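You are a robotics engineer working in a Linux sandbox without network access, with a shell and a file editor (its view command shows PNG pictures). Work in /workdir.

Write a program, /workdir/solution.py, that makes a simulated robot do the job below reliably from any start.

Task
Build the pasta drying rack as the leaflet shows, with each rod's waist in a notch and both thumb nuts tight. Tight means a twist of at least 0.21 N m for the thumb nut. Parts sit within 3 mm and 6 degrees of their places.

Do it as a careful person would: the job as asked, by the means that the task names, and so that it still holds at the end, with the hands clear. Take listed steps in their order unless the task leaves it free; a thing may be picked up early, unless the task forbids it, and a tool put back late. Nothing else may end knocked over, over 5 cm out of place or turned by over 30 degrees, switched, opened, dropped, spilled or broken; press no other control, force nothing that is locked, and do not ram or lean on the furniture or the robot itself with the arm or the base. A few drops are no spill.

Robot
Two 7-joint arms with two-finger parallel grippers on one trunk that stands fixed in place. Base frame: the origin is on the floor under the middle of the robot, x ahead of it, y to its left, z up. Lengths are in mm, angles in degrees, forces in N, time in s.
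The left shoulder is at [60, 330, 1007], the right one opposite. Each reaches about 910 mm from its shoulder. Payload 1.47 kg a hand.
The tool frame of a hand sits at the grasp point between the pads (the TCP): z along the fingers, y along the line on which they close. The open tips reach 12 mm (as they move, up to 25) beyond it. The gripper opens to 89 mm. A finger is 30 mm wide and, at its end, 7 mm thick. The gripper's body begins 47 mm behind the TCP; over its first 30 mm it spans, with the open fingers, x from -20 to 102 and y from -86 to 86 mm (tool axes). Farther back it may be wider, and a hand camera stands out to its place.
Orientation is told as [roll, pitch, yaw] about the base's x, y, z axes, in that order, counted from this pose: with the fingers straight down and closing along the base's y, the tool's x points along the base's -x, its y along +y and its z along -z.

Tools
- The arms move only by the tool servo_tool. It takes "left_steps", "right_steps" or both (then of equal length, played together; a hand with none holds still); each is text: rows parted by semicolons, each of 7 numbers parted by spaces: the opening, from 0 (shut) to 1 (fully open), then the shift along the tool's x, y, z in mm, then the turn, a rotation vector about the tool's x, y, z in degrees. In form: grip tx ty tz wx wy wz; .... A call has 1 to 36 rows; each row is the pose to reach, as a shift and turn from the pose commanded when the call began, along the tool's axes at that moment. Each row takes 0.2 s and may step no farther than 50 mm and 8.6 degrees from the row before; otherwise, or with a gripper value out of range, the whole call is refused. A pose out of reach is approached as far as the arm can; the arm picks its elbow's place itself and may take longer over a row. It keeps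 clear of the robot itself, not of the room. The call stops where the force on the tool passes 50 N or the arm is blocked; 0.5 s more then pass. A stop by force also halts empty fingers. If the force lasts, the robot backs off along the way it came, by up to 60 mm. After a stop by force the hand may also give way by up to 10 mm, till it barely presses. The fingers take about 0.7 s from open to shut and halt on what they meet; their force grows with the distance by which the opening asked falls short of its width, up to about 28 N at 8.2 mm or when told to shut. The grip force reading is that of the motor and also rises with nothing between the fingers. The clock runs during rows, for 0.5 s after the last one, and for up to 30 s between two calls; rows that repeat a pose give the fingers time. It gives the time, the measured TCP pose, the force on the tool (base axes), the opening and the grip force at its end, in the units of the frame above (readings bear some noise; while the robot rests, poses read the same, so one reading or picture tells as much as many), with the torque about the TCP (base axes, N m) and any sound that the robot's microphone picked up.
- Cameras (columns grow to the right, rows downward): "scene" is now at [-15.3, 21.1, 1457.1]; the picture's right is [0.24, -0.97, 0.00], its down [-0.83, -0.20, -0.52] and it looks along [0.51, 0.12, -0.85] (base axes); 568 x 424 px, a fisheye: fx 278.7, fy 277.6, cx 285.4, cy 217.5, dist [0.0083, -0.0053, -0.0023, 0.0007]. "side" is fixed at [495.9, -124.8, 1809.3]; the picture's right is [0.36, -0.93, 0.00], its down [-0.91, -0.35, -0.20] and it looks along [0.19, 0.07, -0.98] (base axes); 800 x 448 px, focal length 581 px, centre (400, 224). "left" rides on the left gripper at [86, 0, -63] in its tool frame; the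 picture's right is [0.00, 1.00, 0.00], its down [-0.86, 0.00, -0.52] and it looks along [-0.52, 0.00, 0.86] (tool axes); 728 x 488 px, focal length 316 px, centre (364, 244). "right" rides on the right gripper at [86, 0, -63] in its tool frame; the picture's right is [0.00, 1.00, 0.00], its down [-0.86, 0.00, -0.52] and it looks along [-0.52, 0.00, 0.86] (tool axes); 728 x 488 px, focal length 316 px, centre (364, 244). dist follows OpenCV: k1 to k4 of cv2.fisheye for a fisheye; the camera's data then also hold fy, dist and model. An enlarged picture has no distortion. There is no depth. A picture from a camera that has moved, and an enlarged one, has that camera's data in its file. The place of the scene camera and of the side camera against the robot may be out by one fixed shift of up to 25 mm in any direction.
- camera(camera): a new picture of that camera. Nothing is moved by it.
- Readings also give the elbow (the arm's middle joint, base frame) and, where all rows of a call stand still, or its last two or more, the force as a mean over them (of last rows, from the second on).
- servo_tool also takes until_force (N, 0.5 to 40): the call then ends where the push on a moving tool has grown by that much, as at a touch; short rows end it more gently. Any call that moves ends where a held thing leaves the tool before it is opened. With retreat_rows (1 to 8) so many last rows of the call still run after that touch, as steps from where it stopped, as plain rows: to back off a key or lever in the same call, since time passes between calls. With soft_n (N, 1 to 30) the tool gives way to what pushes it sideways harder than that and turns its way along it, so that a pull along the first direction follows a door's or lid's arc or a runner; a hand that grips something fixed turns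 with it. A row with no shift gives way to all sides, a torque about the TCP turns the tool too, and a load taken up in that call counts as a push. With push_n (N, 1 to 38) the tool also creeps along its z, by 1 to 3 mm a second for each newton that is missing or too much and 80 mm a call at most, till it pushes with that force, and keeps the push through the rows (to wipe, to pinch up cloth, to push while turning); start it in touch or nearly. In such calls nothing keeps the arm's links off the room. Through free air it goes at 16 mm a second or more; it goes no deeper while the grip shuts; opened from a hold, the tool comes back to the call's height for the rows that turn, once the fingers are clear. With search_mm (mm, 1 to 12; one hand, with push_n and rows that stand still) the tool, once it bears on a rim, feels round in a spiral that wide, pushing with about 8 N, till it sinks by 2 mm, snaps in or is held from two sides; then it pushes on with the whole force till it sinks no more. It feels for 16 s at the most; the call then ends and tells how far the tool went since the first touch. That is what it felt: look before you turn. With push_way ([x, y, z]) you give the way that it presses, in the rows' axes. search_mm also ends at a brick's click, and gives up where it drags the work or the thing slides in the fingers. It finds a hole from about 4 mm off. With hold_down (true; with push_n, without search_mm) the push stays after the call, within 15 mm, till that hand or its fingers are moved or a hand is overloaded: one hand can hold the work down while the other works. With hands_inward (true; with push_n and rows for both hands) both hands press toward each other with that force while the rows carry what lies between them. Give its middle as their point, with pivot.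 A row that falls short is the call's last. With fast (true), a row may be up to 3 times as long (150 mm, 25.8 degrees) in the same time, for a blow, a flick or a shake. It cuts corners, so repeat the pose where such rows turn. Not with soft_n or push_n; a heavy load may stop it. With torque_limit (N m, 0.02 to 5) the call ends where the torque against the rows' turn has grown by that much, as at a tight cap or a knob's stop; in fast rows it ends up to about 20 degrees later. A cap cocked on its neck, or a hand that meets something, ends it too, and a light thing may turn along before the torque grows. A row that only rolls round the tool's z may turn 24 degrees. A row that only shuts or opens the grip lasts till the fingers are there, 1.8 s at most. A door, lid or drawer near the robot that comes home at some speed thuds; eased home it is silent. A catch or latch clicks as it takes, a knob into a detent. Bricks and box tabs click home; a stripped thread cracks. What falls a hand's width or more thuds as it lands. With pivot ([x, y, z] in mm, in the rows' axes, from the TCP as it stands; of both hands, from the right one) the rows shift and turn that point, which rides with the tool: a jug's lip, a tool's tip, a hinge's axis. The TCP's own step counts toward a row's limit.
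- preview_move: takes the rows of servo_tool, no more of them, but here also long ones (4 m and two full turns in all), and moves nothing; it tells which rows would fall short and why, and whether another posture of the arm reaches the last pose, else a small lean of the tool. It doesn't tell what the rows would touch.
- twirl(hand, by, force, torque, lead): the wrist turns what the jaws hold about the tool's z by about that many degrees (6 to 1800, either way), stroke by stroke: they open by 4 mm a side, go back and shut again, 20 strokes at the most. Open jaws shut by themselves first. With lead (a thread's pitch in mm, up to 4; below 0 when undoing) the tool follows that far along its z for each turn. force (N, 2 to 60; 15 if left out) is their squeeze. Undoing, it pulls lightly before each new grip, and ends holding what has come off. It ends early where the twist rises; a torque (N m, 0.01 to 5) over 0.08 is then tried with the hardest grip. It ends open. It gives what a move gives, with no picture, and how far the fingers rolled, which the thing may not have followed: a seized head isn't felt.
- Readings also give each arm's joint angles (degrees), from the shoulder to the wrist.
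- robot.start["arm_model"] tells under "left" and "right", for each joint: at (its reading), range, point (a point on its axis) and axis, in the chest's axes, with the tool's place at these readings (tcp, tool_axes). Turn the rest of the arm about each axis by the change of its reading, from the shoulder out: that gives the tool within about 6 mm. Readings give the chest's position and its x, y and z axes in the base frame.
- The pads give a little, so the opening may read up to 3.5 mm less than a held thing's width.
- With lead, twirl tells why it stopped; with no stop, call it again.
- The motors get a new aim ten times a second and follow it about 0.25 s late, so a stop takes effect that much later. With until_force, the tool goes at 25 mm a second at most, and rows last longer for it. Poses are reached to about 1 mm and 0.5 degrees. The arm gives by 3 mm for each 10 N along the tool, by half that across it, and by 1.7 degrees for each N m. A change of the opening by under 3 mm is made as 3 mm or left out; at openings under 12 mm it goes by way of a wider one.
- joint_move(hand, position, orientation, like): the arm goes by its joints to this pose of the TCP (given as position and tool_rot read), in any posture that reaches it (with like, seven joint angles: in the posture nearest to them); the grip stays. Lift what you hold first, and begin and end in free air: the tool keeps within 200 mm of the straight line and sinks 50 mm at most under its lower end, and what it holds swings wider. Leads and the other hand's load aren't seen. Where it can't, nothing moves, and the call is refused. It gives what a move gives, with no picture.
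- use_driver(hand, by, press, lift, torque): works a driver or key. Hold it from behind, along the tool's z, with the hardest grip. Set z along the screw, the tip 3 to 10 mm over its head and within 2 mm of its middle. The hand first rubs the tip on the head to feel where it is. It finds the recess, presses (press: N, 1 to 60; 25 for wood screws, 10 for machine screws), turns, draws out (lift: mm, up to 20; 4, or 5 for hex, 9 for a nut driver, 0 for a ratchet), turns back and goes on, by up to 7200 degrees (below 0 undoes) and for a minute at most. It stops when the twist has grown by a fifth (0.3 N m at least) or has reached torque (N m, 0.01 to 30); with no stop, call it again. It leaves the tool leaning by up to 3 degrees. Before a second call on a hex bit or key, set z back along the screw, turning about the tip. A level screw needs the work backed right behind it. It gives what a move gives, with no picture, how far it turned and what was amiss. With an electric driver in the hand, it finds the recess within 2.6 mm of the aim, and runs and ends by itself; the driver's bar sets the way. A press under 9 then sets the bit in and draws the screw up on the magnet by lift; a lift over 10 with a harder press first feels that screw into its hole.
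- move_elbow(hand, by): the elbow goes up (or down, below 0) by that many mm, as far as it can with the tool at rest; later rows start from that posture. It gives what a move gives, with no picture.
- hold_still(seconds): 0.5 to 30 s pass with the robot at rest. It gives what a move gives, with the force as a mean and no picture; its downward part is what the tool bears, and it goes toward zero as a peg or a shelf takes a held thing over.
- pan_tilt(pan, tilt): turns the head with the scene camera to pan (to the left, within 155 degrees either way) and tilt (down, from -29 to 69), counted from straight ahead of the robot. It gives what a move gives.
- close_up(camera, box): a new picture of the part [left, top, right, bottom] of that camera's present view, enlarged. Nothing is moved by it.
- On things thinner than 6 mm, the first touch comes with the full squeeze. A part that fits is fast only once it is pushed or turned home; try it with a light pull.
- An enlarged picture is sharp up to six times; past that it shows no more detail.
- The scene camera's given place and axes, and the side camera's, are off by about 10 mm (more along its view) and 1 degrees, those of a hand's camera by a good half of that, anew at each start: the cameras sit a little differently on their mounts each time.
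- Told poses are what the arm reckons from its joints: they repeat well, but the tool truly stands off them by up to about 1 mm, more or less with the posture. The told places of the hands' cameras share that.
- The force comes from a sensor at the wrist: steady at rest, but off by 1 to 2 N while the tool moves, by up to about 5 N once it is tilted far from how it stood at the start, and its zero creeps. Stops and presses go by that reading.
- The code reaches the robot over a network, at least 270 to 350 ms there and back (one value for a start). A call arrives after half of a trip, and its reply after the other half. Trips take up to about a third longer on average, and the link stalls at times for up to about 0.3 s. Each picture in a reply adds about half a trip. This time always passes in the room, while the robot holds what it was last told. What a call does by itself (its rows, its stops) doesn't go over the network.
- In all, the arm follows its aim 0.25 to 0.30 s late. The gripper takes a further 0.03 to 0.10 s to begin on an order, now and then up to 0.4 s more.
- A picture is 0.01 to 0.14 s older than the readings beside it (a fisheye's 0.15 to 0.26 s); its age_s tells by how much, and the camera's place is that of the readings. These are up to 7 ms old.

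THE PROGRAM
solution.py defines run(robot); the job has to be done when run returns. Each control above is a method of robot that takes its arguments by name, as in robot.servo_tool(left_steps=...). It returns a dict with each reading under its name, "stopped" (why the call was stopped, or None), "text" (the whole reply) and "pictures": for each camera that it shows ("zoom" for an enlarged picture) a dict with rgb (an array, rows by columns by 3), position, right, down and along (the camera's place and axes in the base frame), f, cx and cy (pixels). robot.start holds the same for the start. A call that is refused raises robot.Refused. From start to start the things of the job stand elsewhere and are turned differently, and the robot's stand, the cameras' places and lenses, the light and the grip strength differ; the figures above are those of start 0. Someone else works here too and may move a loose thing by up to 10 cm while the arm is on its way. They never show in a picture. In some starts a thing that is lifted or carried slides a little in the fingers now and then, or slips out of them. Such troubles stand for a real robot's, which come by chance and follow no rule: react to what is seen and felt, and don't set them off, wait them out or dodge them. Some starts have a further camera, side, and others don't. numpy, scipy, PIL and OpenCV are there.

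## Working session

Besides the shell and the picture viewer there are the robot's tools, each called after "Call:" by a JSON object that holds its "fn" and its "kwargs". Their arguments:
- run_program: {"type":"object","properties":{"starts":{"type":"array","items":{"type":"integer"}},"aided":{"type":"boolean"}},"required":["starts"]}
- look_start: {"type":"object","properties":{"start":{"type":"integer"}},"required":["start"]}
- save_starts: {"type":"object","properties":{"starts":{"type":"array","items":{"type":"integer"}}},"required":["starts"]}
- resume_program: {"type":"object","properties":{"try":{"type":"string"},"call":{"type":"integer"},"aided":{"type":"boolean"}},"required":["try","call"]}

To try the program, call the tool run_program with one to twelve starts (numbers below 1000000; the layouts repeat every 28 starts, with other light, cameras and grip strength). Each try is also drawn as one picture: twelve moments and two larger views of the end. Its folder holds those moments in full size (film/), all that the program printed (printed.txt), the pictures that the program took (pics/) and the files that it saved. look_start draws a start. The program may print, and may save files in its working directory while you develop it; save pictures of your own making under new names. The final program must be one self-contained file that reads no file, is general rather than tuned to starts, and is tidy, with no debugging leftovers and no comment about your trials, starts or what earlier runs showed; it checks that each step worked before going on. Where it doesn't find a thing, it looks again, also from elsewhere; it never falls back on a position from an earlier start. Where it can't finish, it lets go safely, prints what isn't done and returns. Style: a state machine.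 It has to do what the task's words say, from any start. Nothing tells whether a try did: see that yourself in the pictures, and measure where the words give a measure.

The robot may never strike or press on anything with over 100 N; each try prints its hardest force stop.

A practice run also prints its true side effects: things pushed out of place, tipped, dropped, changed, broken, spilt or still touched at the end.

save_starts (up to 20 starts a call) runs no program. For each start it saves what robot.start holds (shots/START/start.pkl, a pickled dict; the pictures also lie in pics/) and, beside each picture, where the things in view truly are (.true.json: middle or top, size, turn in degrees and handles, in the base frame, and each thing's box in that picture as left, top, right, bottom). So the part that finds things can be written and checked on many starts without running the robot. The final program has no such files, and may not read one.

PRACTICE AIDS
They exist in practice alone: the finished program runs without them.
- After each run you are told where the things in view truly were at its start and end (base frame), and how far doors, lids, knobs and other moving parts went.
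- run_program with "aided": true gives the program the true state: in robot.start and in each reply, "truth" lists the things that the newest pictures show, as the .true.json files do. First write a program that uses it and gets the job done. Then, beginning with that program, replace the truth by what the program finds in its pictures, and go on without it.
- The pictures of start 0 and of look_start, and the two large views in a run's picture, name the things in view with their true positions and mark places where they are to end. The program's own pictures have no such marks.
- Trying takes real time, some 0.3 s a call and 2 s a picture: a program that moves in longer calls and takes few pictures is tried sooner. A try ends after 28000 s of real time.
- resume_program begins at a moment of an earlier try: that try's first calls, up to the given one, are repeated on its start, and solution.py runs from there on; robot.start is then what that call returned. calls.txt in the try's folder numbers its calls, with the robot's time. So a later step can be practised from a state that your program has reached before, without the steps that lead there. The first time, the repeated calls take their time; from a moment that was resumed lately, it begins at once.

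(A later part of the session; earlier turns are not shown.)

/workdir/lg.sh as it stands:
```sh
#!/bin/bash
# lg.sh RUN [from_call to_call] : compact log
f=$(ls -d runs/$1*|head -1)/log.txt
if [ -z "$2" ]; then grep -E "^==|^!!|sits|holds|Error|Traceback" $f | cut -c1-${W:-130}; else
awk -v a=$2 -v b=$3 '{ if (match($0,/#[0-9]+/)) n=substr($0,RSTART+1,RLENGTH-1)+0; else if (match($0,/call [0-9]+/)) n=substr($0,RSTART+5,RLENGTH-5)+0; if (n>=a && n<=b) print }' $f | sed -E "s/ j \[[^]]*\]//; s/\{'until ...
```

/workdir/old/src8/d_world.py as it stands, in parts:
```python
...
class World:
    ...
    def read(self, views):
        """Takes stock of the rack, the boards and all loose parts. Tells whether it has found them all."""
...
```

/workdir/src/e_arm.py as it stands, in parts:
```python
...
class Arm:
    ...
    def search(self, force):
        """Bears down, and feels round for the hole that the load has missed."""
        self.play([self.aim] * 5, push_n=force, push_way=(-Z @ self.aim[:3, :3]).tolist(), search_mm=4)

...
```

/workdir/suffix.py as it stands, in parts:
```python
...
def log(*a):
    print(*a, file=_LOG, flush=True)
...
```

Call:
{"fn": "run_program", "kwargs": {"starts": [56,57,58,59,60,61,62,63,65,66,67,68]}}

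```text
start 56: the program ran to its end; ended at 1449 s after 721 calls; force stops 0; side effects: none; picture: runs/036_start56/film.png
truly, at the start (base frame, mm): pasta rack base middle [762.0, -49.0, 754.0], turned -91.0 degrees; square post middle [707.0, -358.0, 771.0], turned -90.0 degrees; square post middle [707.0, -408.0, 771.0], turned -90.0 degrees; notched beam middle [705.0, -246.0, 770.0], turned 0.0 degrees; clamp rail middle [705.0, -304.0, 766.0], turned 0.0 degrees; drying rod middle [675.0, 369.0, 768.0], turned -82.0 degrees; drying rod middle [679.0, 338.0, 768.0], turned -82.0 degrees; drying rod middle [683.0, 308.0, 768.0], turned -82.0 degrees; drying rod middle [688.0, 277.0, 768.0], turned -82.0 degrees; drying rod middle [692.0, 246.0, 768.0], turned -82.0 degrees; drying rod middle [696.0, 215.0, 768.0], turned -82.0 degrees; drying rod middle [700.0, 185.0, 768.0], turned -82.0 degrees; drying rod middle [704.0, 154.0, 768.0], turned -82.0 degrees; thumb nut middle [696.0, -493.0, 753.0], turned -1.0 degrees; thumb nut middle [776.0, -511.0, 748.0], turned 28.0 degrees; rack rod board middle [690.0, 261.0, 754.0], turned -82.0 degrees
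truly, at the end (base frame, mm): pasta rack base middle [607.0, -50.0, 754.0], turned -91.0 degrees; square post middle [605.0, -168.0, 868.0], turned -3.0 degrees; square post middle [609.0, 68.0, 868.0], turned -3.0 degrees; notched beam middle [606.0, -49.0, 961.0], turned 89.0 degrees; clamp rail middle [606.0, -50.0, 977.0], turned 89.0 degrees; drying rod middle [607.0, 45.0, 966.0], turned -89.0 degrees; drying rod middle [607.0, 18.0, 966.0], turned -89.0 degrees; drying rod middle [606.0, -9.0, 966.0], turned -89.0 degrees; drying rod middle [606.0, -36.0, 966.0], turned -90.0 degrees; drying rod middle [605.0, -63.0, 966.0], turned 91.0 degrees; drying rod middle [606.0, -90.0, 966.0], turned -91.0 degrees; drying rod middle [605.0, -117.0, 966.0], turned -89.0 degrees; drying rod middle [604.0, -144.0, 966.0], turned -90.0 degrees; thumb nut middle [608.0, 68.0, 991.0], turned 61.0 degrees; thumb nut middle [605.0, -168.0, 991.0], turned -2.0 degrees
Setback in insert: the rod slipped out of the fingers.
The rack is built and both thumb nuts are tight.
calls 721 real 2420

start 57: the program ran to its end; ended at 1245 s after 612 calls; force stops 0; side effects: none; picture: runs/036_start57/film.png
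truly, at the start (base frame, mm): pasta rack base middle [740.0, -95.0, 754.0], turned -85.0 degrees; square post middle [696.0, -404.0, 771.0], turned -92.0 degrees; square post middle [694.0, -454.0, 771.0], turned -92.0 degrees; notched beam middle [698.0, -292.0, 770.0], turned -2.0 degrees; clamp rail middle [696.0, -350.0, 766.0], turned -2.0 degrees; drying rod middle [724.0, 322.0, 768.0], turned -93.0 degrees; drying rod middle [722.0, 291.0, 768.0], turned -93.0 degrees; drying rod middle [720.0, 260.0, 768.0], turned -93.0 degrees; drying rod middle [719.0, 229.0, 768.0], turned -93.0 degrees; drying rod middle [717.0, 198.0, 768.0], turned -93.0 degrees; drying rod middle [715.0, 167.0, 768.0], turned -93.0 degrees; drying rod middle [714.0, 136.0, 768.0], turned -93.0 degrees; drying rod middle [712.0, 105.0, 768.0], turned -93.0 degrees; thumb nut middle [739.0, -573.0, 748.0], turned 13.0 degrees; thumb nut middle [579.0, -513.0, 760.0], turned 12.0 degrees
truly, at the end (base frame, mm): pasta rack base middle [606.0, -100.0, 754.0], turned -88.0 degrees; square post middle [611.0, -218.0, 868.0], turned 1.0 degrees; square post middle [601.0, 18.0, 868.0], turned 1.0 degrees; notched beam middle [606.0, -100.0, 961.0], turned 92.0 degrees; clamp rail middle [606.0, -100.0, 977.0], turned 93.0 degrees; drying rod middle [602.0, -6.0, 966.0], turned -86.0 degrees; drying rod middle [603.0, -33.0, 966.0], turned -87.0 degrees; drying rod middle [604.0, -59.0, 966.0], turned -88.0 degrees; drying rod middle [605.0, -86.0, 966.0], turned -88.0 degrees; drying rod middle [606.0, -113.0, 966.0], turned -87.0 degrees; drying rod middle [607.0, -141.0, 966.0], turned -86.0 degrees; drying rod middle [608.0, -168.0, 966.0], turned -86.0 degrees; drying rod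 middle [610.0, -195.0, 966.0], turned -86.0 degrees; thumb nut middle [601.0, 18.0, 991.0], turned 11.0 degrees; thumb nut middle [611.0, -217.0, 991.0], turned -6.0 degrees; rack frame board middle [694.0, -396.0, 750.0], turned -92.0 degrees
The rack is built and both thumb nuts are tight.
calls 612 real 2182

start 58: the program ran to its end; ended at 1199 s after 571 calls; force stops 0; side effects: none; picture: runs/036_start58/film.png
truly, at the start (base frame, mm): pasta rack base middle [733.0, -201.0, 754.0], turned -91.0 degrees; square post middle [711.0, -532.0, 771.0], turned -92.0 degrees; square post middle [709.0, -582.0, 771.0], turned -92.0 degrees; notched beam middle [713.0, -420.0, 770.0], turned -2.0 degrees; clamp rail middle [711.0, -478.0, 766.0], turned -2.0 degrees; drying rod middle [698.0, 200.0, 768.0], turned -91.0 degrees; drying rod middle [697.0, 169.0, 768.0], turned -91.0 degrees; drying rod middle [696.0, 138.0, 768.0], turned -91.0 degrees; drying rod middle [695.0, 107.0, 768.0], turned -91.0 degrees; drying rod middle [695.0, 76.0, 768.0], turned -91.0 degrees; drying rod middle [694.0, 45.0, 768.0], turned -91.0 degrees; drying rod middle [693.0, 14.0, 768.0], turned -91.0 degrees; drying rod middle [693.0, -17.0, 768.0], turned -91.0 degrees; thumb nut middle [663.0, -640.0, 760.0], turned -3.0 degrees; thumb nut middle [569.0, -629.0, 760.0], turned 59.0 degrees
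truly, at the end (base frame, mm): pasta rack base middle [600.0, -199.0, 754.0], turned -91.0 degrees; square post middle [599.0, -317.0, 868.0], turned -2.0 degrees; square post middle [602.0, -81.0, 868.0], turned -3.0 degrees; notched beam middle [600.0, -199.0, 961.0], turned 89.0 degrees; clamp rail middle [600.0, -199.0, 977.0], turned 89.0 degrees; drying rod middle [601.0, -104.0, 966.0], turned -90.0 degrees; drying rod middle [602.0, -131.0, 966.0], turned -91.0 degrees; drying rod middle [601.0, -158.0, 966.0], turned -91.0 degrees; drying rod middle [601.0, -185.0, 966.0], turned -91.0 degrees; drying rod middle [600.0, -212.0, 966.0], turned -89.0 degrees; drying rod middle [599.0, -239.0, 966.0], turned -89.0 degrees; drying rod middle [599.0, -266.0, 966.0], turned -90.0 degrees; drying rod middle [599.0, -293.0, 966.0], turned -90.0 degrees; thumb nut middle [599.0, -317.0, 991.0], turned -26.0 degrees; thumb nut middle [602.0, -81.0, 991.0], turned 46.0 degrees; rack frame board middle [709.0, -524.0, 750.0], turned -92.0 degrees
The rack is built and both thumb nuts are tight.
calls 571 real 2106

start 59: the program ran to its end; ended at 1892 s after 1006 calls; force stops 0; side effects: rack rod2 on the floor; picture: runs/036_start59/film.png
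truly, at the start (base frame, mm): pasta rack base middle [754.0, -142.0, 754.0], turned -86.0 degrees; square post middle [701.0, -452.0, 771.0], turned -91.0 degrees; square post middle [700.0, -502.0, 771.0], turned -91.0 degrees; notched beam middle [700.0, -340.0, 770.0], turned -1.0 degrees; clamp rail middle [699.0, -398.0, 766.0], turned -1.0 degrees; drying rod middle [732.0, 277.0, 768.0], turned -98.0 degrees; drying rod middle [727.0, 246.0, 768.0], turned -98.0 degrees; drying rod middle [723.0, 215.0, 768.0], turned -98.0 degrees; drying rod middle [719.0, 185.0, 768.0], turned -98.0 degrees; drying rod middle [715.0, 154.0, 768.0], turned -98.0 degrees; drying rod middle [711.0, 123.0, 768.0], turned -98.0 degrees; drying rod middle [707.0, 92.0, 768.0], turned -98.0 degrees; drying rod middle [703.0, 62.0, 768.0], turned -98.0 degrees; thumb nut middle [747.0, -636.0, 748.0], turned -44.0 degrees; thumb nut middle [682.0, -614.0, 748.0], turned -9.0 degrees; rack rod board middle [717.0, 169.0, 754.0], turned -98.0 degrees
truly, at the end (base frame, mm): pasta rack base middle [605.0, -147.0, 754.0], turned -89.0 degrees; square post middle [608.0, -265.0, 868.0], turned 1.0 degrees; square post middle [602.0, -29.0, 868.0], turned 1.0 degrees; notched beam middle [606.0, -147.0, 961.0], turned 92.0 degrees; clamp rail middle [699.0, -398.0, 766.0], turned -1.0 degrees; drying rod middle [604.0, -80.0, 966.0], turned -89.0 degrees; drying rod middle [605.0, -106.0, 966.0], turned -86.0 degrees; drying rod middle [482.0, -40.0, 6.0], turned 94.0 degrees; drying rod middle [606.0, -133.0, 966.0], turned -88.0 degrees; drying rod middle [607.0, -160.0, 966.0], turned -87.0 degrees; drying rod middle [607.0, -187.0, 966.0], turned -89.0 degrees; drying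 rod middle [608.0, -214.0, 966.0], turned -88.0 degrees; drying rod middle [609.0, -241.0, 966.0], turned -89.0 degrees; thumb nut middle [747.0, -636.0, 748.0], turned -44.0 degrees; thumb nut middle [682.0, -614.0, 748.0], turned -9.0 degrees; rack frame board middle [698.0, -444.0, 750.0], turned -91.0 degrees
Setback in insert: the rod slipped out of the fingers.
Setback in draw_part: there is no part in view and in reach for the rod 8.
Setback in draw_part: there is no part in view and in reach for the rod 8.
Setback in draw_part: there is no part in view and in reach for the rod 8.
Setback in draw_part: there is no part in view and in reach for the rod 8.
Setback in draw_part: there is no part in view and in reach for the rod 8.
Setback in draw_part: there is no part in view and in reach for the rod 8.
Setback in draw_part: there is no part in view and in reach for the rod 8.
Setback in draw_part: there is no part in view and in reach for the rod 8.
Not done: rod 8, rail, right nut, left nut.
calls 1006 real 2899

start 60: the program ran to its end; ended at 1217 s after 613 calls; force stops 0; side effects: none; picture: runs/036_start60/film.png
truly, at the start (base frame, mm): pasta rack base middle [768.0, -173.0, 754.0], turned -94.0 degrees; square post middle [731.0, -482.0, 771.0], turned -88.0 degrees; square post middle [733.0, -532.0, 771.0], turned -88.0 degrees; notched beam middle [726.0, -370.0, 770.0], turned 2.0 degrees; clamp rail middle [727.0, -428.0, 766.0], turned 2.0 degrees; drying rod middle [707.0, 276.0, 768.0], turned -84.0 degrees; drying rod middle [710.0, 245.0, 768.0], turned -84.0 degrees; drying rod middle [713.0, 214.0, 768.0], turned -84.0 degrees; drying rod middle [716.0, 183.0, 768.0], turned -84.0 degrees; drying rod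 middle [719.0, 153.0, 768.0], turned -84.0 degrees; drying rod middle [722.0, 122.0, 768.0], turned -84.0 degrees; drying rod middle [725.0, 91.0, 768.0], turned -84.0 degrees; drying rod middle [728.0, 60.0, 768.0], turned -84.0 degrees; thumb nut middle [575.0, -250.0, 748.0], turned 145.0 degrees; thumb nut middle [627.0, -583.0, 760.0], turned -109.0 degrees; rack frame board middle [729.0, -474.0, 750.0], turned -88.0 degrees
truly, at the end (base frame, mm): pasta rack base middle [607.0, -169.0, 754.0], turned -91.0 degrees; square post middle [605.0, -288.0, 868.0], turned -3.0 degrees; square post middle [609.0, -51.0, 868.0], turned -3.0 degrees; notched beam middle [608.0, -169.0, 961.0], turned 89.0 degrees; clamp rail middle [607.0, -169.0, 977.0], turned 89.0 degrees; drying rod middle [609.0, -75.0, 966.0], turned -89.0 degrees; drying rod middle [608.0, -102.0, 966.0], turned -92.0 degrees; drying rod middle [608.0, -129.0, 966.0], turned -91.0 degrees; drying rod middle [607.0, -156.0, 966.0], turned -92.0 degrees; drying rod middle [607.0, -183.0, 966.0], turned -91.0 degrees; drying rod middle [607.0, -210.0, 966.0], turned -90.0 degrees; drying rod middle [606.0, -237.0, 966.0], turned -91.0 degrees; drying rod middle [606.0, -264.0, 966.0], turned -89.0 degrees; thumb nut middle [609.0, -51.0, 991.0], turned 111.0 degrees; thumb nut middle [605.0, -288.0, 991.0], turned -137.0 degrees; rack frame board middle [729.0, -474.0, 750.0], turned -88.0 degrees
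The rack is built and both thumb nuts are tight.
calls 613 real 2162

start 61: the program ran to its end; ended at 1302 s after 651 calls; force stops 0; side effects: none; picture: runs/036_start61/film.png
truly, at the start (base frame, mm): pasta rack base middle [745.0, -147.0, 754.0], turned -89.0 degrees; square post middle [715.0, -458.0, 771.0], turned -95.0 degrees; square post middle [711.0, -508.0, 771.0], turned -95.0 degrees; notched beam middle [722.0, -347.0, 770.0], turned -5.0 degrees; clamp rail middle [717.0, -404.0, 766.0], turned -5.0 degrees; drying rod middle [707.0, 263.0, 768.0], turned -86.0 degrees; drying rod middle [709.0, 233.0, 768.0], turned -86.0 degrees; drying rod middle [711.0, 202.0, 768.0], turned -86.0 degrees; drying rod middle [713.0, 171.0, 768.0], turned -86.0 degrees; drying rod middle [715.0, 140.0, 768.0], turned -86.0 degrees; drying rod middle [717.0, 109.0, 768.0], turned -86.0 degrees; drying rod middle [719.0, 78.0, 768.0], turned -86.0 degrees; drying rod middle [721.0, 47.0, 768.0], turned -86.0 degrees; thumb nut middle [716.0, -650.0, 748.0], turned -144.0 degrees; thumb nut middle [780.0, -573.0, 760.0], turned 55.0 degrees
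truly, at the end (base frame, mm): pasta rack base middle [604.0, -149.0, 754.0], turned -89.0 degrees; square post middle [606.0, -267.0, 868.0], turned -1.0 degrees; square post middle [602.0, -31.0, 868.0], turned -1.0 degrees; notched beam middle [604.0, -150.0, 961.0], turned 91.0 degrees; clamp rail middle [603.0, -149.0, 977.0], turned 91.0 degrees; drying rod middle [603.0, -55.0, 966.0], turned -88.0 degrees; drying rod middle [603.0, -82.0, 966.0], turned -88.0 degrees; drying rod middle [603.0, -109.0, 966.0], turned -88.0 degrees; drying rod middle [604.0, -136.0, 966.0], turned -88.0 degrees; drying rod middle [605.0, -163.0, 966.0], turned -88.0 degrees; drying rod middle [605.0, -190.0, 966.0], turned -88.0 degrees; drying rod middle [605.0, -217.0, 966.0], turned -89.0 degrees; drying rod middle [606.0, -244.0, 966.0], turned -89.0 degrees; thumb nut middle [606.0, -267.0, 991.0], turned -159.0 degrees; thumb nut middle [602.0, -31.0, 991.0], turned 47.0 degrees; rack frame board middle [713.0, -450.0, 750.0], turned -95.0 degrees
The rack is built and both thumb nuts are tight.
calls 651 real 2242

start 62: the program ran to its end; ended at 1289 s after 632 calls; force stops 0; side effects: none; picture: runs/036_start62/film.png
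truly, at the start (base frame, mm): pasta rack base middle [735.0, -200.0, 754.0], turned -90.0 degrees; square post middle [707.0, -508.0, 771.0], turned -90.0 degrees; square post middle [707.0, -558.0, 771.0], turned -90.0 degrees; notched beam middle [705.0, -396.0, 770.0], turned 0.0 degrees; clamp rail middle [705.0, -454.0, 766.0], turned 0.0 degrees; drying rod middle [725.0, 221.0, 768.0], turned -102.0 degrees; drying rod middle [719.0, 190.0, 768.0], turned -102.0 degrees; drying rod middle [713.0, 160.0, 768.0], turned -102.0 degrees; drying rod middle [706.0, 129.0, 768.0], turned -102.0 degrees; drying rod middle [700.0, 99.0, 768.0], turned -102.0 degrees; drying rod middle [694.0, 69.0, 768.0], turned -102.0 degrees; drying rod middle [688.0, 38.0, 768.0], turned -102.0 degrees; drying rod middle [682.0, 8.0, 768.0], turned -102.0 degrees; thumb nut middle [828.0, -615.0, 760.0], turned -112.0 degrees; thumb nut middle [607.0, -657.0, 748.0], turned -128.0 degrees; rack rod board middle [703.0, 114.0, 754.0], turned -102.0 degrees
truly, at the end (base frame, mm): pasta rack base middle [599.0, -200.0, 754.0], turned -90.0 degrees; square post middle [598.0, -318.0, 868.0], turned -2.0 degrees; square post middle [599.0, -83.0, 868.0], turned -2.0 degrees; notched beam middle [598.0, -200.0, 961.0], turned 90.0 degrees; clamp rail middle [599.0, -200.0, 977.0], turned 90.0 degrees; drying rod middle [598.0, -105.0, 966.0], turned -92.0 degrees; drying rod middle [598.0, -132.0, 966.0], turned -92.0 degrees; drying rod middle [598.0, -160.0, 966.0], turned -91.0 degrees; drying rod middle [599.0, -187.0, 966.0], turned -90.0 degrees; drying rod middle [598.0, -213.0, 966.0], turned -90.0 degrees; drying rod middle [598.0, -240.0, 966.0], turned -91.0 degrees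; drying rod middle [598.0, -267.0, 966.0], turned -91.0 degrees; drying rod middle [597.0, -294.0, 966.0], turned -91.0 degrees; thumb nut middle [599.0, -83.0, 991.0], turned -144.0 degrees; thumb nut middle [598.0, -318.0, 991.0], turned -135.0 degrees; rack frame board middle [705.0, -500.0, 750.0], turned -90.0 degrees
The rack is built and both thumb nuts are tight.
calls 632 real 2267

start 63: the program ran to its end; ended at 1482 s after 736 calls; force stops 0; side effects: none; picture: runs/036_start63/film.png
truly, at the start (base frame, mm): pasta rack base middle [764.0, -195.0, 754.0], turned -90.0 degrees; square post middle [702.0, -500.0, 771.0], turned -92.0 degrees; square post middle [701.0, -550.0, 771.0], turned -92.0 degrees; notched beam middle [703.0, -388.0, 770.0], turned -2.0 degrees; clamp rail middle [701.0, -446.0, 766.0], turned -2.0 degrees; drying rod middle [689.0, 223.0, 768.0], turned -91.0 degrees; drying rod middle [688.0, 192.0, 768.0], turned -91.0 degrees; drying rod middle [688.0, 161.0, 768.0], turned -91.0 degrees; drying rod middle [687.0, 130.0, 768.0], turned -91.0 degrees; drying rod middle [687.0, 99.0, 768.0], turned -91.0 degrees; drying rod middle [687.0, 68.0, 768.0], turned -91.0 degrees; drying rod middle [686.0, 37.0, 768.0], turned -91.0 degrees; drying rod middle [686.0, 6.0, 768.0], turned -91.0 degrees; thumb nut middle [554.0, -599.0, 760.0], turned 43.0 degrees; thumb nut middle [746.0, -655.0, 748.0], turned 71.0 degrees; rack frame board middle [700.0, -492.0, 750.0], turned -92.0 degrees
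truly, at the end (base frame, mm): pasta rack base middle [604.0, -195.0, 754.0], turned -90.0 degrees; square post middle [603.0, -313.0, 868.0], turned -2.0 degrees; square post middle [604.0, -77.0, 868.0], turned -2.0 degrees; notched beam middle [603.0, -194.0, 961.0], turned 90.0 degrees; clamp rail middle [604.0, -195.0, 977.0], turned 90.0 degrees; drying rod middle [603.0, -100.0, 966.0], turned -89.0 degrees; drying rod middle [603.0, -127.0, 966.0], turned -89.0 degrees; drying rod middle [603.0, -154.0, 966.0], turned -89.0 degrees; drying rod middle [603.0, -181.0, 966.0], turned -89.0 degrees; drying rod middle [603.0, -208.0, 966.0], turned -90.0 degrees; drying rod middle [603.0, -235.0, 966.0], turned -89.0 degrees; drying rod middle [604.0, -262.0, 966.0], turned -89.0 degrees; drying rod middle [603.0, -289.0, 966.0], turned -90.0 degrees; thumb nut middle [604.0, -313.0, 991.0], turned 21.0 degrees; thumb nut middle [604.0, -77.0, 991.0], turned 47.0 degrees; rack frame board middle [700.0, -492.0, 750.0], turned -92.0 degrees
Setback in insert: the post slipped out of the fingers.
Setback in pick: the nut is not where it was seen.
The rack is built and both thumb nuts are tight.
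calls 736 real 2444

start 65: the program ran to its end; ended at 1365 s after 722 calls; force stops 0; side effects: none; picture: runs/036_start65/film.png
truly, at the start (base frame, mm): pasta rack base middle [746.0, -55.0, 754.0], turned -94.0 degrees; square post middle [707.0, -358.0, 771.0], turned -90.0 degrees; square post middle [707.0, -408.0, 771.0], turned -90.0 degrees; notched beam middle [705.0, -246.0, 770.0], turned 0.0 degrees; clamp rail middle [705.0, -304.0, 766.0], turned 0.0 degrees; drying rod middle [726.0, 364.0, 768.0], turned -97.0 degrees; drying rod middle [722.0, 333.0, 768.0], turned -97.0 degrees; drying rod middle [718.0, 302.0, 768.0], turned -97.0 degrees; drying rod middle [714.0, 272.0, 768.0], turned -97.0 degrees; drying rod middle [711.0, 241.0, 768.0], turned -97.0 degrees; drying rod middle [707.0, 210.0, 768.0], turned -97.0 degrees; drying rod middle [703.0, 179.0, 768.0], turned -97.0 degrees; drying rod middle [699.0, 149.0, 768.0], turned -97.0 degrees; thumb nut middle [708.0, -473.0, 760.0], turned 3.0 degrees; thumb nut middle [595.0, -522.0, 748.0], turned 147.0 degrees
truly, at the end (base frame, mm): pasta rack base middle [605.0, -54.0, 754.0], turned -92.0 degrees; square post middle [601.0, -172.0, 868.0], turned -4.0 degrees; square post middle [608.0, 64.0, 868.0], turned -4.0 degrees; notched beam middle [605.0, -54.0, 961.0], turned 88.0 degrees; clamp rail middle [604.0, -54.0, 977.0], turned 88.0 degrees; drying rod middle [608.0, 40.0, 966.0], turned -94.0 degrees; drying rod middle [606.0, 13.0, 966.0], turned -92.0 degrees; drying rod middle [605.0, -14.0, 966.0], turned -92.0 degrees; drying rod middle [604.0, -40.0, 966.0], turned -92.0 degrees; drying rod middle [603.0, -68.0, 966.0], turned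 -91.0 degrees; drying rod middle [603.0, -94.0, 966.0], turned -93.0 degrees; drying rod middle [603.0, -121.0, 966.0], turned -92.0 degrees; drying rod middle [602.0, -148.0, 966.0], turned -91.0 degrees; thumb nut middle [608.0, 64.0, 991.0], turned -14.0 degrees; thumb nut middle [601.0, -172.0, 991.0], turned 126.0 degrees
The rack is built and both thumb nuts are tight.
calls 722 real 2322

start 66: the program ran to its end; ended at 1742 s after 922 calls; force stops 0; side effects: none; picture: runs/036_start66/film.png
truly, at the start (base frame, mm): pasta rack base middle [751.0, -97.0, 754.0], turned -88.0 degrees; square post middle [705.0, -424.0, 771.0], turned -78.0 degrees; square post middle [715.0, -473.0, 771.0], turned -78.0 degrees; notched beam middle [678.0, -315.0, 770.0], turned 12.0 degrees; clamp rail middle [691.0, -372.0, 766.0], turned 12.0 degrees; drying rod middle [697.0, 319.0, 768.0], turned -94.0 degrees; drying rod middle [695.0, 288.0, 768.0], turned -94.0 degrees; drying rod middle [693.0, 257.0, 768.0], turned -94.0 degrees; drying rod middle [691.0, 226.0, 768.0], turned -94.0 degrees; drying rod middle [688.0, 195.0, 768.0], turned -94.0 degrees; drying rod middle [686.0, 165.0, 768.0], turned -94.0 degrees; drying rod middle [684.0, 134.0, 768.0], turned -94.0 degrees; drying rod middle [682.0, 103.0, 768.0], turned -94.0 degrees; thumb nut middle [538.0, -468.0, 753.0], turned -85.0 degrees; thumb nut middle [831.0, -532.0, 751.0], turned -111.0 degrees; rack rod board middle [689.0, 211.0, 754.0], turned -94.0 degrees
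truly, at the end (base frame, mm): pasta rack base middle [606.0, -97.0, 754.0], turned -87.0 degrees; square post middle [612.0, -215.0, 868.0], turned 1.0 degrees; square post middle [601.0, 21.0, 868.0], turned 3.0 degrees; notched beam middle [606.0, -97.0, 961.0], turned 92.0 degrees; clamp rail middle [606.0, -98.0, 977.0], turned 93.0 degrees; drying rod middle [602.0, -3.0, 966.0], turned -86.0 degrees; drying rod middle [603.0, -30.0, 966.0], turned -88.0 degrees; drying rod middle [604.0, -57.0, 966.0], turned -88.0 degrees; drying rod middle [605.0, -84.0, 966.0], turned -88.0 degrees; drying rod middle [607.0, -111.0, 966.0], turned -88.0 degrees; drying rod middle [608.0, -138.0, 966.0], turned -87.0 degrees; drying rod middle [609.0, -165.0, 966.0], turned -88.0 degrees; drying rod middle [611.0, -192.0, 966.0], turned -87.0 degrees; thumb nut middle [657.0, -576.0, 748.0], turned 171.0 degrees; thumb nut middle [612.0, -215.0, 991.0], turned 168.0 degrees; rack frame board middle [700.0, -416.0, 750.0], turned -78.0 degrees
Setback in pick: the nut slipped out of the fingers.
Setback in draw_part: there is no part in view and in reach for the left nut.
Setback in draw_part: there is no part in view and in reach for the left nut.
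Setback in draw_part: there is no part in view and in reach for the left nut.
Setback in draw_part: there is no part in view and in reach for the left nut.
Setback in draw_part: there is no part in view and in reach for the left nut.
Setback in draw_part: there is no part in view and in reach for the left nut.
Setback in draw_part: there is no part in view and in reach for the left nut.
Not done: left nut.
calls 922 real 3025

start 67: the program ran to its end; ended at 1278 s after 656 calls; force stops 0; side effects: none; picture: runs/036_start67/film.png
truly, at the start (base frame, mm): pasta rack base middle [740.0, -200.0, 754.0], turned -90.0 degrees; square post middle [684.0, -501.0, 771.0], turned -92.0 degrees; square post middle [682.0, -551.0, 771.0], turned -92.0 degrees; notched beam middle [684.0, -389.0, 770.0], turned -2.0 degrees; clamp rail middle [683.0, -447.0, 766.0], turned -2.0 degrees; drying rod middle [694.0, 207.0, 768.0], turned -91.0 degrees; drying rod middle [693.0, 176.0, 768.0], turned -91.0 degrees; drying rod middle [693.0, 145.0, 768.0], turned -91.0 degrees; drying rod middle [692.0, 114.0, 768.0], turned -91.0 degrees; drying rod middle [691.0, 83.0, 768.0], turned -91.0 degrees; drying rod middle [691.0, 52.0, 768.0], turned -91.0 degrees; drying rod middle [690.0, 21.0, 768.0], turned -91.0 degrees; drying rod middle [690.0, -10.0, 768.0], turned -91.0 degrees; thumb nut middle [590.0, -631.0, 750.0], turned -71.0 degrees; thumb nut middle [742.0, -695.0, 748.0], turned -59.0 degrees
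truly, at the end (base frame, mm): pasta rack base middle [600.0, -200.0, 754.0], turned -90.0 degrees; square post middle [600.0, -317.0, 868.0], turned -2.0 degrees; square post middle [601.0, -82.0, 868.0], turned -2.0 degrees; notched beam middle [600.0, -199.0, 961.0], turned 90.0 degrees; clamp rail middle [600.0, -199.0, 977.0], turned 90.0 degrees; drying rod middle [599.0, -105.0, 966.0], turned -91.0 degrees; drying rod middle [599.0, -132.0, 966.0], turned -90.0 degrees; drying rod middle [599.0, -159.0, 966.0], turned -91.0 degrees; drying rod middle [599.0, -186.0, 966.0], turned -91.0 degrees; drying rod middle [600.0, -213.0, 966.0], turned -90.0 degrees; drying rod middle [600.0, -240.0, 966.0], turned -90.0 degrees; drying rod middle [599.0, -267.0, 966.0], turned -90.0 degrees; drying rod middle [600.0, -294.0, 966.0], turned -90.0 degrees; thumb nut middle [601.0, -82.0, 991.0], turned -101.0 degrees; thumb nut middle [600.0, -317.0, 991.0], turned -58.0 degrees; rack frame board middle [681.0, -493.0, 750.0], turned -92.0 degrees
The rack is built and both thumb nuts are tight.
calls 656 real 2214

start 68: the program ran to its end; ended at 1349 s after 666 calls; force stops 0; side effects: none; picture: runs/036_start68/film.png
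truly, at the start (base frame, mm): pasta rack base middle [747.0, -149.0, 754.0], turned -91.0 degrees; square post middle [702.0, -451.0, 771.0], turned -89.0 degrees; square post middle [702.0, -501.0, 771.0], turned -89.0 degrees; notched beam middle [698.0, -339.0, 770.0], turned 1.0 degrees; clamp rail middle [699.0, -397.0, 766.0], turned 1.0 degrees; drying rod middle [696.0, 292.0, 768.0], turned -93.0 degrees; drying rod middle [694.0, 261.0, 768.0], turned -93.0 degrees; drying rod middle [693.0, 230.0, 768.0], turned -93.0 degrees; drying rod middle [691.0, 199.0, 768.0], turned -93.0 degrees; drying rod middle [689.0, 168.0, 768.0], turned -93.0 degrees; drying rod middle [687.0, 137.0, 768.0], turned -93.0 degrees; drying rod middle [685.0, 106.0, 768.0], turned -93.0 degrees; drying rod middle [683.0, 75.0, 768.0], turned -93.0 degrees; thumb nut middle [712.0, -625.0, 748.0], turned -36.0 degrees; thumb nut middle [797.0, -565.0, 760.0], turned 161.0 degrees; rack rod board middle [690.0, 184.0, 754.0], turned -93.0 degrees
truly, at the end (base frame, mm): pasta rack base middle [602.0, -146.0, 754.0], turned -91.0 degrees; square post middle [600.0, -264.0, 868.0], turned -3.0 degrees; square post middle [604.0, -28.0, 868.0], turned -3.0 degrees; notched beam middle [602.0, -146.0, 961.0], turned 89.0 degrees; clamp rail middle [602.0, -146.0, 977.0], turned 89.0 degrees; drying rod middle [603.0, -51.0, 966.0], turned -89.0 degrees; drying rod middle [602.0, -78.0, 966.0], turned -90.0 degrees; drying rod middle [602.0, -105.0, 966.0], turned -90.0 degrees; drying rod middle [602.0, -133.0, 966.0], turned -91.0 degrees; drying rod middle [602.0, -159.0, 966.0], turned -91.0 degrees; drying rod middle [601.0, -186.0, 966.0], turned -91.0 degrees; drying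 rod middle [601.0, -213.0, 966.0], turned -91.0 degrees; drying rod middle [601.0, -240.0, 966.0], turned -89.0 degrees; thumb nut middle [600.0, -264.0, 991.0], turned -57.0 degrees; thumb nut middle [604.0, -28.0, 991.0], turned 124.0 degrees; rack frame board middle [699.0, -443.0, 750.0], turned -89.0 degrees
The rack is built and both thumb nuts are tight.
calls 666 real 2356
```

```bash
cd /workdir; W=150 ./lg.sh 036_start59 | grep -v "holds\|sits" | grep -B8 -A6 "slipped"; W=150 ./lg.sh 036_start66 | grep -v "holds\|sits" | grep -B22 -A8 "slipped"
```

```text
== sight call 321 real 974 
== pick call 325 real 981 right rod -> rod 5 g12
== insert call 341 real 1009 
== release call 351 real 1039 
== choose call 355 real 1048 
== sight call 355 real 1048 
== pick call 361 real 1060 left rod -> rod 6 g12
== insert call 375 real 1085 
!! SETBACK the rod slipped out of the fingers
== recover call 377 real 1093 
== survey call 379 real 1097 
== choose call 450 real 1294 
== sight call 450 real 1294 
== pick call 454 real 1323 left rod -> rod 6 g4
== insert call 468 real 1347 
== insert call 460 real 1179 
== release call 472 real 1213 
== choose call 476 real 1223 
== examine call 476 real 1223 
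== choose call 484 real 1237 
== examine call 484 real 1237 
== choose call 492 real 1248 
== pick call 492 real 1249 right nut -> [ 700. -520.  762.] x[1. 0. 0.] z[0. 0. 1.] g117
== set_down call 506 real 1274 
== examine call 514 real 1298 
== choose call 523 real 1310 
== sight call 523 real 1310 
== pick call 532 real 1324 right nut -> right nut g0
== insert call 544 real 1346 
== tighten call 558 real 1385 
== choose call 567 real 1736 
== pick call 567 real 1737 right nut -> [ 640.  -600.   752.5] x[ 0.641  0.641 -0.423] z[0.299 0.299 0.906] g118
== set_down call 581 real 1765 
== examine call 596 real 1809 
== choose call 604 real 1818 
== sight call 604 real 1818 
== pick call 612 real 1833 right nut -> left nut g0
!! SETBACK the nut slipped out of the fingers
== recover call 626 real 1857 
== survey call 628 real 1861 
== choose call 661 real 1912 
== examine call 661 real 1912 
== choose call 671 real 1932 
== draw_part call 671 real 1996 
!! SETBACK there is no part in view and in reach for the left nut
== recover call 671 real 1996 
```

```bash
cd /workdir; W=250 ./lg.sh 036_start66 567 672 | grep -v "picture\|read_seat\|sits rod"
```

```text
 rack [('base',[-0.2,-0.2,0.0]),('post',[-0.8,0.4,-0.7]),('post',[-0.2,0.0,-0.7]),('beam',[-0.8,0.4,-0.7])] like [] base [606. -97.5 756.5] 92.42 tips [array([601.1,20.4,991.1]),array([ 611.8,-215.3,991.1])]
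 sits right nut True [0.3 0.3 1.5] 1.3
 holds right nut True like 0.81
== choose call 567 real 1736 
== pick call 567 real 1737 right nut -> [ 640. -600. 752.5] x[ 0.641 0.641 -0.423] z[0.299 0.299 0.906] g118
 #569 servo r n20 [498.7,-354.8,956.1] [-22.8,-5.9,95.3] F [-0.2,-0.7,0.2] w 39.2 t1036 
 #570 servo r n18 [478.2,-494.5,828.2] [20.8,-43.1,-9.1] F [-0.3,-0.4,0.0] w 39.2 t1040 
 #571 servo r n2 [478.3,-494.2,828.3] [20.8,-43.1,-9.0] F [-0.3,-0.4,0.0] w 39.2 t1042 
 relocate nut [-0.1 -0.1 0. ] [ 535.5 -468.6 753.8] x[0. 0. 1.] z[-0.994 -0.106 0. ] like 0.85
 #574 servo r n3 [509.4,-482.9,797.2] [20.8,-43.0,-8.5] F [-0.4,-0.6,0.0] w 39.2 t1045 
 relocate nut [ 0. -0. -0.] [ 535.5 -468.6 753.8] x[-0. -0. 1.] z[-0.994 -0.106 -0. ] like 0.76
 #577 servo r n2 [511.1,-482.5,794.4] [20.8,-43.0,-8.5] F [-0.5,-0.6,0.1] w 39.2 t1048 
 #578 servo r n2 [511.0,-482.5,794.5] [20.8,-43.0,-8.5] F [-0.4,-0.6,0.1] w 39.2 t1049 
 #579 servo r n7 uf4 [528.7,-475.3,776.6] [20.8,-43.0,-8.5] F [-0.4,-0.9,0.2] w 39.2 t1052 
 #580 servo r n2 [529.7,-475.3,776.9] [20.9,-43.1,-8.6] F [-0.5,-0.3,0.6] w 27.5 t1053 
 #581 servo r n4 [529.1,-475.1,806.6] [20.8,-43.0,-8.5] F [-0.5,-0.6,-0.4] w 27.5 t1055 
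== set_down call 581 real 1765 
 #582 preview right hand would fall short: row 17,18,19,20,21 (row 17: joint 7 at its end (1 is at the shoulder); short by 3.0 mm and 95.0 degrees; another posture of the arm reaches the last pose)
 #583 preview right hand would fall short: row 18,19,20,21,22,23 (row 18: joint 7 at its end (1 is at the shoulder); short by 3.0 mm and 100.0 degrees; another posture of the arm reaches the last pose)
 #584 preview right hand would fall short: row 22 (row 22: the arm is stretched; short by 53.0 mm and 1.0 degrees; another posture of the arm reaches the last pose)
 #586 servo r n17 [464.6,-513.5,955.8] [-26.6,-1.9,94.1] F [-0.5,-0.6,-0.7] w 27.5 t1061 
 #587 servo r n13 [419.8,-539.4,1060.0] [-0.1,15.0,160.1] F [-0.5,-0.5,-0.3] w 27.5 t1064 
 #588 joint r n1 [420.2,-540.5,1059.8] [-0.2,15.0,160.0] F [-0.4,-0.9,-0.5] w 27.5 t1066 
 #590 servo r n14 [626.5,-614.0,797.9] [0.1,19.8,-135.0] F [-0.2,-0.5,-0.6] w 27.5 t1070 
 hold change [0. 0. 0.] [0. 0. 0.] like 0.73 0.63 0.63
 #593 servo r n2 [626.3,-613.3,780.9] [0.1,19.8,-135.0] F [-0.6,-0.8,-0.2] w 27.5 t1073 
 #594 servo r n5 uf3 [626.3,-614.1,769.5] [0.1,19.8,-135.1] F [-0.3,-0.9,0.5] w 27.5 t1075 stopped in row 5 (right hand): the force on the tool changed by as much as was asked; the commanded pose now lies on the row's lin 
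 #595 servo r n2 [626.3,-614.1,769.5] [0.1,19.8,-135.1] F [-0.4,-0.9,0.3] w 38.7 t1077 
 #596 servo r n7 [608.5,-630.2,835.6] [0.1,19.8,-135.1] F [-0.5,-0.7,0.3] w 38.7 t1079 
== examine call 596 real 1809 
 #598 servo r n2 [591.7,-649.9,818.5] [0.1,19.8,-135.1] F [-0.6,-1.0,0.2] w 38.7 t1081 
 #602 servo r n3 [639.1,-696.5,803.3] [0.0,19.8,-135.1] F [-0.5,-0.8,-0.4] w 38.7 t1084 
 examined [-3.6 -2.9 -2.8] 25.0 [ 636.1 -603.7 750.7] x[ 1. 0. -0.] z[ 0. -0. 1.] like 0.93 tilt 0 []
== choose call 604 real 1818 
== sight call 604 real 1818 
 #606 servo r n22 [605.3,-56.3,1054.8] [0.0,0.1,-87.5] F [-0.5,-0.9,0.2] w 38.7 t1094 
 #610 servo r n3 [552.4,-57.7,1042.7] [0.0,0.1,-87.5] F [-0.1,-0.3,0.3] w 38.7 t1098 
 rack [('base',[-0.0,0.1,-0.2]),('post',[0.3,0.0,-0.0]),('post',[-0.2,-0.2,-0.0]),('beam',[-0.1,-0.2,-0.0])] like [0.89] base [606. -97.5 756.3] 92.35 tips [array([601.3,20.4,991.1]),array([ 611.6,-215.6,991. ])]
== pick call 612 real 1833 right nut -> left nut g0
 #614 servo r n24 [636.7,-603.6,844.0] [0.0,-0.1,-179.9] F [-0.3,-1.1,-0.4] w 38.7 t1106 
 #615 servo r n2 [636.9,-602.9,845.2] [0.1,0.0,-179.9] F [-0.7,-0.9,-0.1] w 38.7 t1107 
 relocate nut [0.5 0.3 0.3] [ 636.6 -603.5 750.9] x[ 1. -0. -0.] z[0. 0. 1.] like 0.94
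 #618 servo r n3 [637.6,-602.6,800.0] [0.0,0.0,-179.9] F [-0.8,-0.8,0.0] w 38.7 t1111 
 relocate nut [ 0.2 -0.2 0.2] [ 636.8 -603.7 751.2] x[ 1. -0. -0.001] z[0.001 0. 1. ] like 0.92
 #621 servo r n2 [637.4,-603.3,796.3] [0.0,0.0,-179.9] F [-0.3,-0.8,0.6] w 38.7 t1114 
 #622 servo r n2 [637.1,-603.2,796.2] [0.0,0.0,-179.9] F [-0.4,-0.9,0.2] w 38.7 t1115 
 #623 servo r n2 [637.1,-603.2,796.2] [0.0,0.0,-179.9] F [-0.6,-0.8,0.0] w 38.7 t1116 
 #624 servo r n7 uf4 [636.9,-603.8,770.6] [0.1,0.0,-179.9] F [-0.6,-0.8,0.2] w 38.7 t1119 
 #625 servo r n2 [636.9,-603.8,770.5] [0.1,0.0,-179.9] F [-0.6,-1.0,0.2] w 27.3 t1121 
 #626 servo r n4 [636.7,-604.5,800.8] [0.1,0.0,-179.9] F [-0.7,-0.8,-0.2] w 0.0 t1123 stopped in row 4 (right hand): the held thing left the tool; the commanded pose is now the measured one 
!! SETBACK the nut slipped out of the fingers
== recover call 626 real 1857 
 #627 servo r n2 [636.5,-604.4,800.6] [0.0,0.0,-179.9] F [-0.6,-0.7,-0.2] w 5.9 t1124 
 #628 servo r n7 [637.0,-604.3,871.0] [0.1,0.0,-179.9] F [-0.7,-0.9,0.0] w 5.9 t1126 
== survey call 628 real 1861 
 #630 servo r n6 [578.3,-621.4,1004.7] [0.0,31.0,179.9] F [-0.7,-0.7,0.0] w 5.9 t1130 
 #631 servo r n2 [578.4,-621.4,1004.7] [0.0,31.0,179.9] F [-0.6,-0.7,-0.1] w 88.4 t1132 
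 #635 servo r n7 [636.9,-401.4,1004.7] [0.0,31.0,179.9] F [-0.9,-0.7,-0.2] w 88.4 t1137 
 #639 servo r n9 [576.5,-181.8,1065.3] [0.0,31.0,179.9] F [-0.7,-0.8,0.1] w 88.4 t1142 
 #643 servo r n11 [420.5,-539.8,1059.9] [-0.1,15.1,160.2] F [-0.7,-1.0,-0.3] w 88.4 t1148 
 #644 move_ l n1 [420.2,539.4,1058.2] [0.4,15.0,-160.0] F [0.0,0.3,0.4] w 18.5 t1149 
 #646 servo l n9 [582.8,299.8,1006.4] [0.1,31.0,-179.9] F [0.4,0.3,0.1] w 18.5 t1153 
 #647 servo l n2 [582.6,300.1,1006.4] [0.1,31.0,-179.9] F [0.6,0.4,0.1] w 88.9 t1154 
 #651 servo l n8 [642.7,59.5,1065.8] [0.1,31.0,-179.9] F [0.4,0.2,0.6] w 88.9 t1159 
 #655 servo l n6 [571.4,-98.3,1149.3] [0.0,31.0,180.0] F [0.2,0.6,0.2] w 88.9 t1164 
 #659 servo l n4 [455.2,-97.6,1123.3] [0.0,31.0,180.0] F [0.1,0.3,-0.1] w 88.9 t1168 
 rack [('base',[0.0,0.2,-2.4]),('post',[-0.1,0.4,-2.4]),('post',[0.3,0.1,-2.4]),('beam',[0.1,0.1,-2.4])] like [] base [606. -97. 753.6] 92.45 tips [array([601.3,21.1,988.3]),array([ 611.9,-215.2,988.3])]
 base [606. -97. 753.6] x[-0.043 0.999 0. ] z[ 0. -0. 1.] like 0.84
 frame board [ 700.3 -416. 746. ] x[0.977 0.214 0. ] z[0. 0. 1.] like 0.91
 rod board [688.3 211.5 746. ] x[ 0.997 -0.071 -0. ] z[0. 0. 1.] like 0.81
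 nut [ 657.1 -575.8 746.2] x[ 1. -0. 0.] z[ 0. 0. -1.] like 0.90
== choose call 661 real 1912 
== examine call 661 real 1912 
 #663 servo l n18 [419.4,540.8,1061.3] [-0.1,15.1,-159.9] F [0.3,0.2,0.4] w 88.9 t1177 
 #665 servo r n9 [597.9,-555.6,816.4] [-0.1,15.0,160.2] F [-0.7,-1.1,0.0] w 88.4 t1180 
 #669 servo r n6 [637.9,-609.2,799.4] [-0.1,15.1,160.2] F [-0.8,-1.0,-0.2] w 88.4 t1185 
 examined [-0. -0.6 1.1] 0.0 [ 657.1 -576.5 747.3] x[ 1. -0. 0.] z[ 0. 0. -1.] like 0.89 tilt 180 []
== choose call 671 real 1932 
== draw_part call 671 real 1996 
!! SETBACK there is no part in view and in reach for the left nut
== recover call 671 real 1996 
== survey call 671 real 1996 
```

```bash
cd /workdir; W=250 ./lg.sh 036_start59 361 379 | grep -v "picture\|read_seat\|sits rod"; W=200 ./lg.sh 036_start59 410 450 | grep "^ rod\|^ rail" | tail -4; ls runs/036_start59/film
```

```text
 rack [('base',[-0.7,0.4,-0.1]),('post',[-0.8,0.4,-0.5]),('post',[-0.3,1.5,-0.5]),('beam',[-0.6,0.4,-0.5])] like [0.95] base [ 604.4 -146.2 754.5] 91.47 tips [array([601.4,-28.5,991.3]),array([ 608.5,-263.4,991.2])]
== pick call 361 real 1060 left rod -> rod 6 g12
 #363 servo l n14 [642.3,210.2,860.0] [-10.8,19.6,168.8] F [0.7,0.6,-0.7] w 88.7 t616 
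 #364 servo l n2 [642.1,210.2,860.1] [-10.8,19.6,168.8] F [0.7,0.7,-0.8] w 22.9 t617 
 #365 servo l n2 [642.1,210.2,860.1] [-10.8,19.6,168.8] F [0.7,0.7,-0.8] w 22.9 t619 
 relocate rod [ 0.4 0.2 -1.3] [722.7 215.4 769. ] x[ 0.991 -0.135 0.004] z[-0.004 0.001 1. ] like 0.94
 #368 servo l n3 [658.1,215.1,816.8] [-10.7,19.9,168.4] F [0.7,0.5,-0.5] w 22.9 t622 
 relocate rod [-0.1 0.1 -0.5] [722.6 215.5 768.5] x[ 0.991 -0.134 0.005] z[-0.005 0.001 1. ] like 0.89
 #371 servo l n2 [659.7,215.8,813.0] [-10.7,20.0,168.4] F [0.8,0.7,-0.5] w 22.9 t625 
 #372 servo l n2 [659.7,215.9,812.9] [-10.7,19.9,168.4] F [0.7,0.7,-0.5] w 22.9 t626 
 #373 servo l n7 uf4 [669.6,218.5,789.2] [-10.7,19.9,168.3] F [0.7,0.4,-0.6] w 22.9 t629 
 #374 servo l n2 [669.6,218.6,789.1] [-10.7,19.9,168.9] F [0.7,0.6,-0.4] w 11.9 t630 
 #375 servo l n5 [668.8,218.4,819.1] [-10.7,19.9,168.9] F [0.8,0.6,-1.0] w 11.9 t632 
== insert call 375 real 1085 
 #377 servo l n18 [558.2,-6.9,1074.1] [-5.6,24.1,167.5] F [0.7,0.3,-0.6] w 0.0 t637 stopped in row 14 (left hand): the held thing left the tool; the commanded pose is now the measured one 
!! SETBACK the rod slipped out of the fingers
== recover call 377 real 1093 
 #378 servo l n2 [558.1,-6.9,1074.1] [-5.5,24.1,167.5] F [0.8,0.5,-0.7] w 6.1 t638 
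 #379 servo l n7 [528.6,-7.2,1137.6] [-5.6,24.1,167.5] F [0.8,0.8,-0.8] w 6.1 t640 
== survey call 379 real 1097 
 rod board [716.5 169.7 746. ] x[ 0.991 -0.132 -0. ] z[0. 0. 1.] like 0.93
 rail [ 699.3 -397.7 766.6] x[ 1. -0.017 0. ] z[-0. 0. 1.] like 0.91
 rod [730.8 277.2 769.3] x[ 0.991 -0.131 0. ] z[-0. 0. 1.] like 0.95
 rod [726.9 246.4 770.2] x[ 0.991 -0.132 -0. ] z[ 0. -0. 1.] like 0.92
00_0s.png
01_82s.png
02_119s.png
03_198s.png
04_276s.png
05_445s.png
06_609s.png
07_884s.png
08_1048s.png
09_1305s.png
10_1527s.png
11_1892s.png
```

```bash
cd /workdir; cat > t55.py <<'EOF'
# where slipped parts were let go and where they were found
import re,glob,numpy as np
for f in sorted(glob.glob('runs/03[1-9]_*/log.txt')+glob.glob('runs/0[4-9]*/log.txt')):
    L=open(f).read().split('\n')
    for i,l in enumerate(L):
        m=re.match(r'!! SETBACK the (\w+) slipped',l)
        if not m: continue
        pk=next(x for x in L[i::-1] if x.startswith('== pick'));st=next(x for x in L[i::-1] if x.startswith('== '))
        mv=next(x for x in L[i::-1] if ' servo ' in x);pos=re.search(r'\[[-\d., ]+\]',mv).group(0)
        nxt=[];seen=False
        for x in L[i:]:
            if x.startswith('== choose'):break
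            if x.strip().startswith('base ['): nxt=[];base=x.split()[1:5]
            if x.strip().startswith(m.group(1)+' ['): nxt.append([float(v) for v in re.findall(r'-?[\d.]+',x)[:6]])
        print(f[5:16],st.split()[1],' '.join(pk.split()[6:11])[:26],pos,'->',[(round(a[0]),round(a[1]),round(a[2])) for a in nxt if m.group(1)!='rod' or abs(a[2]-768.5)>3 or abs(a[0]-700)>40])
EOF
python3 t55.py
```

```text
031_start29 pick left rod -> rod 4 [662.7, 197.2, 819.1] -> []
031_start29 pick left rod -> rod 5 [664.7, 228.1, 818.5] -> []
031_start29 insert left rod -> rod 5 [563.8, -8.3, 1054.6] -> [(632, 74, 747)]
031_start37 pick left rod -> rod 5 [665.8, 277.9, 820.6] -> []
031_start40 pick right rod -> rod 2 [631.3, 109.6, 818.7] -> []
031_start40 insert right rail -> rail g3 [568.3, -113.9, 1070.3] -> []
032_start34 pick right rod -> rod 3 [642.0, 79.3, 819.1] -> []
032_start40 insert left rod -> rod 6 [639.5, 207.1, 948.9] -> [(704, 270, 758)]
032_start40 insert right nut -> left nut [635.5, -353.9, 1057.2] -> [(691, -606, 747)]
032_start41 insert right rod -> rod 1 [610.9, 104.7, 904.8] -> [(679, 43, 773)]
032_start42 pick right rod -> rod 4 [656.3, 119.7, 820.5] -> []
032_start43 insert right rod -> rod 6 [579.8, 189.9, 962.0] -> [(634, 184, 767)]
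034_start41 insert left rod -> rod 8 [627.5, 76.1, 965.9] -> [(676, 83, 774)]
036_start56 insert left rod -> rod 4 [661.7, 263.8, 907.0] -> []
036_start59 insert left rod -> rod 6 [558.2, -6.9, 1074.1] -> []
036_start63 insert right post -> left post [702.1, -535.8, 931.5] -> [(683, -549, 771), (682, -499, 771)]
036_start66 pick right nut -> left nut [636.7, -604.5, 800.8] -> [(657, -576, 746)]
```

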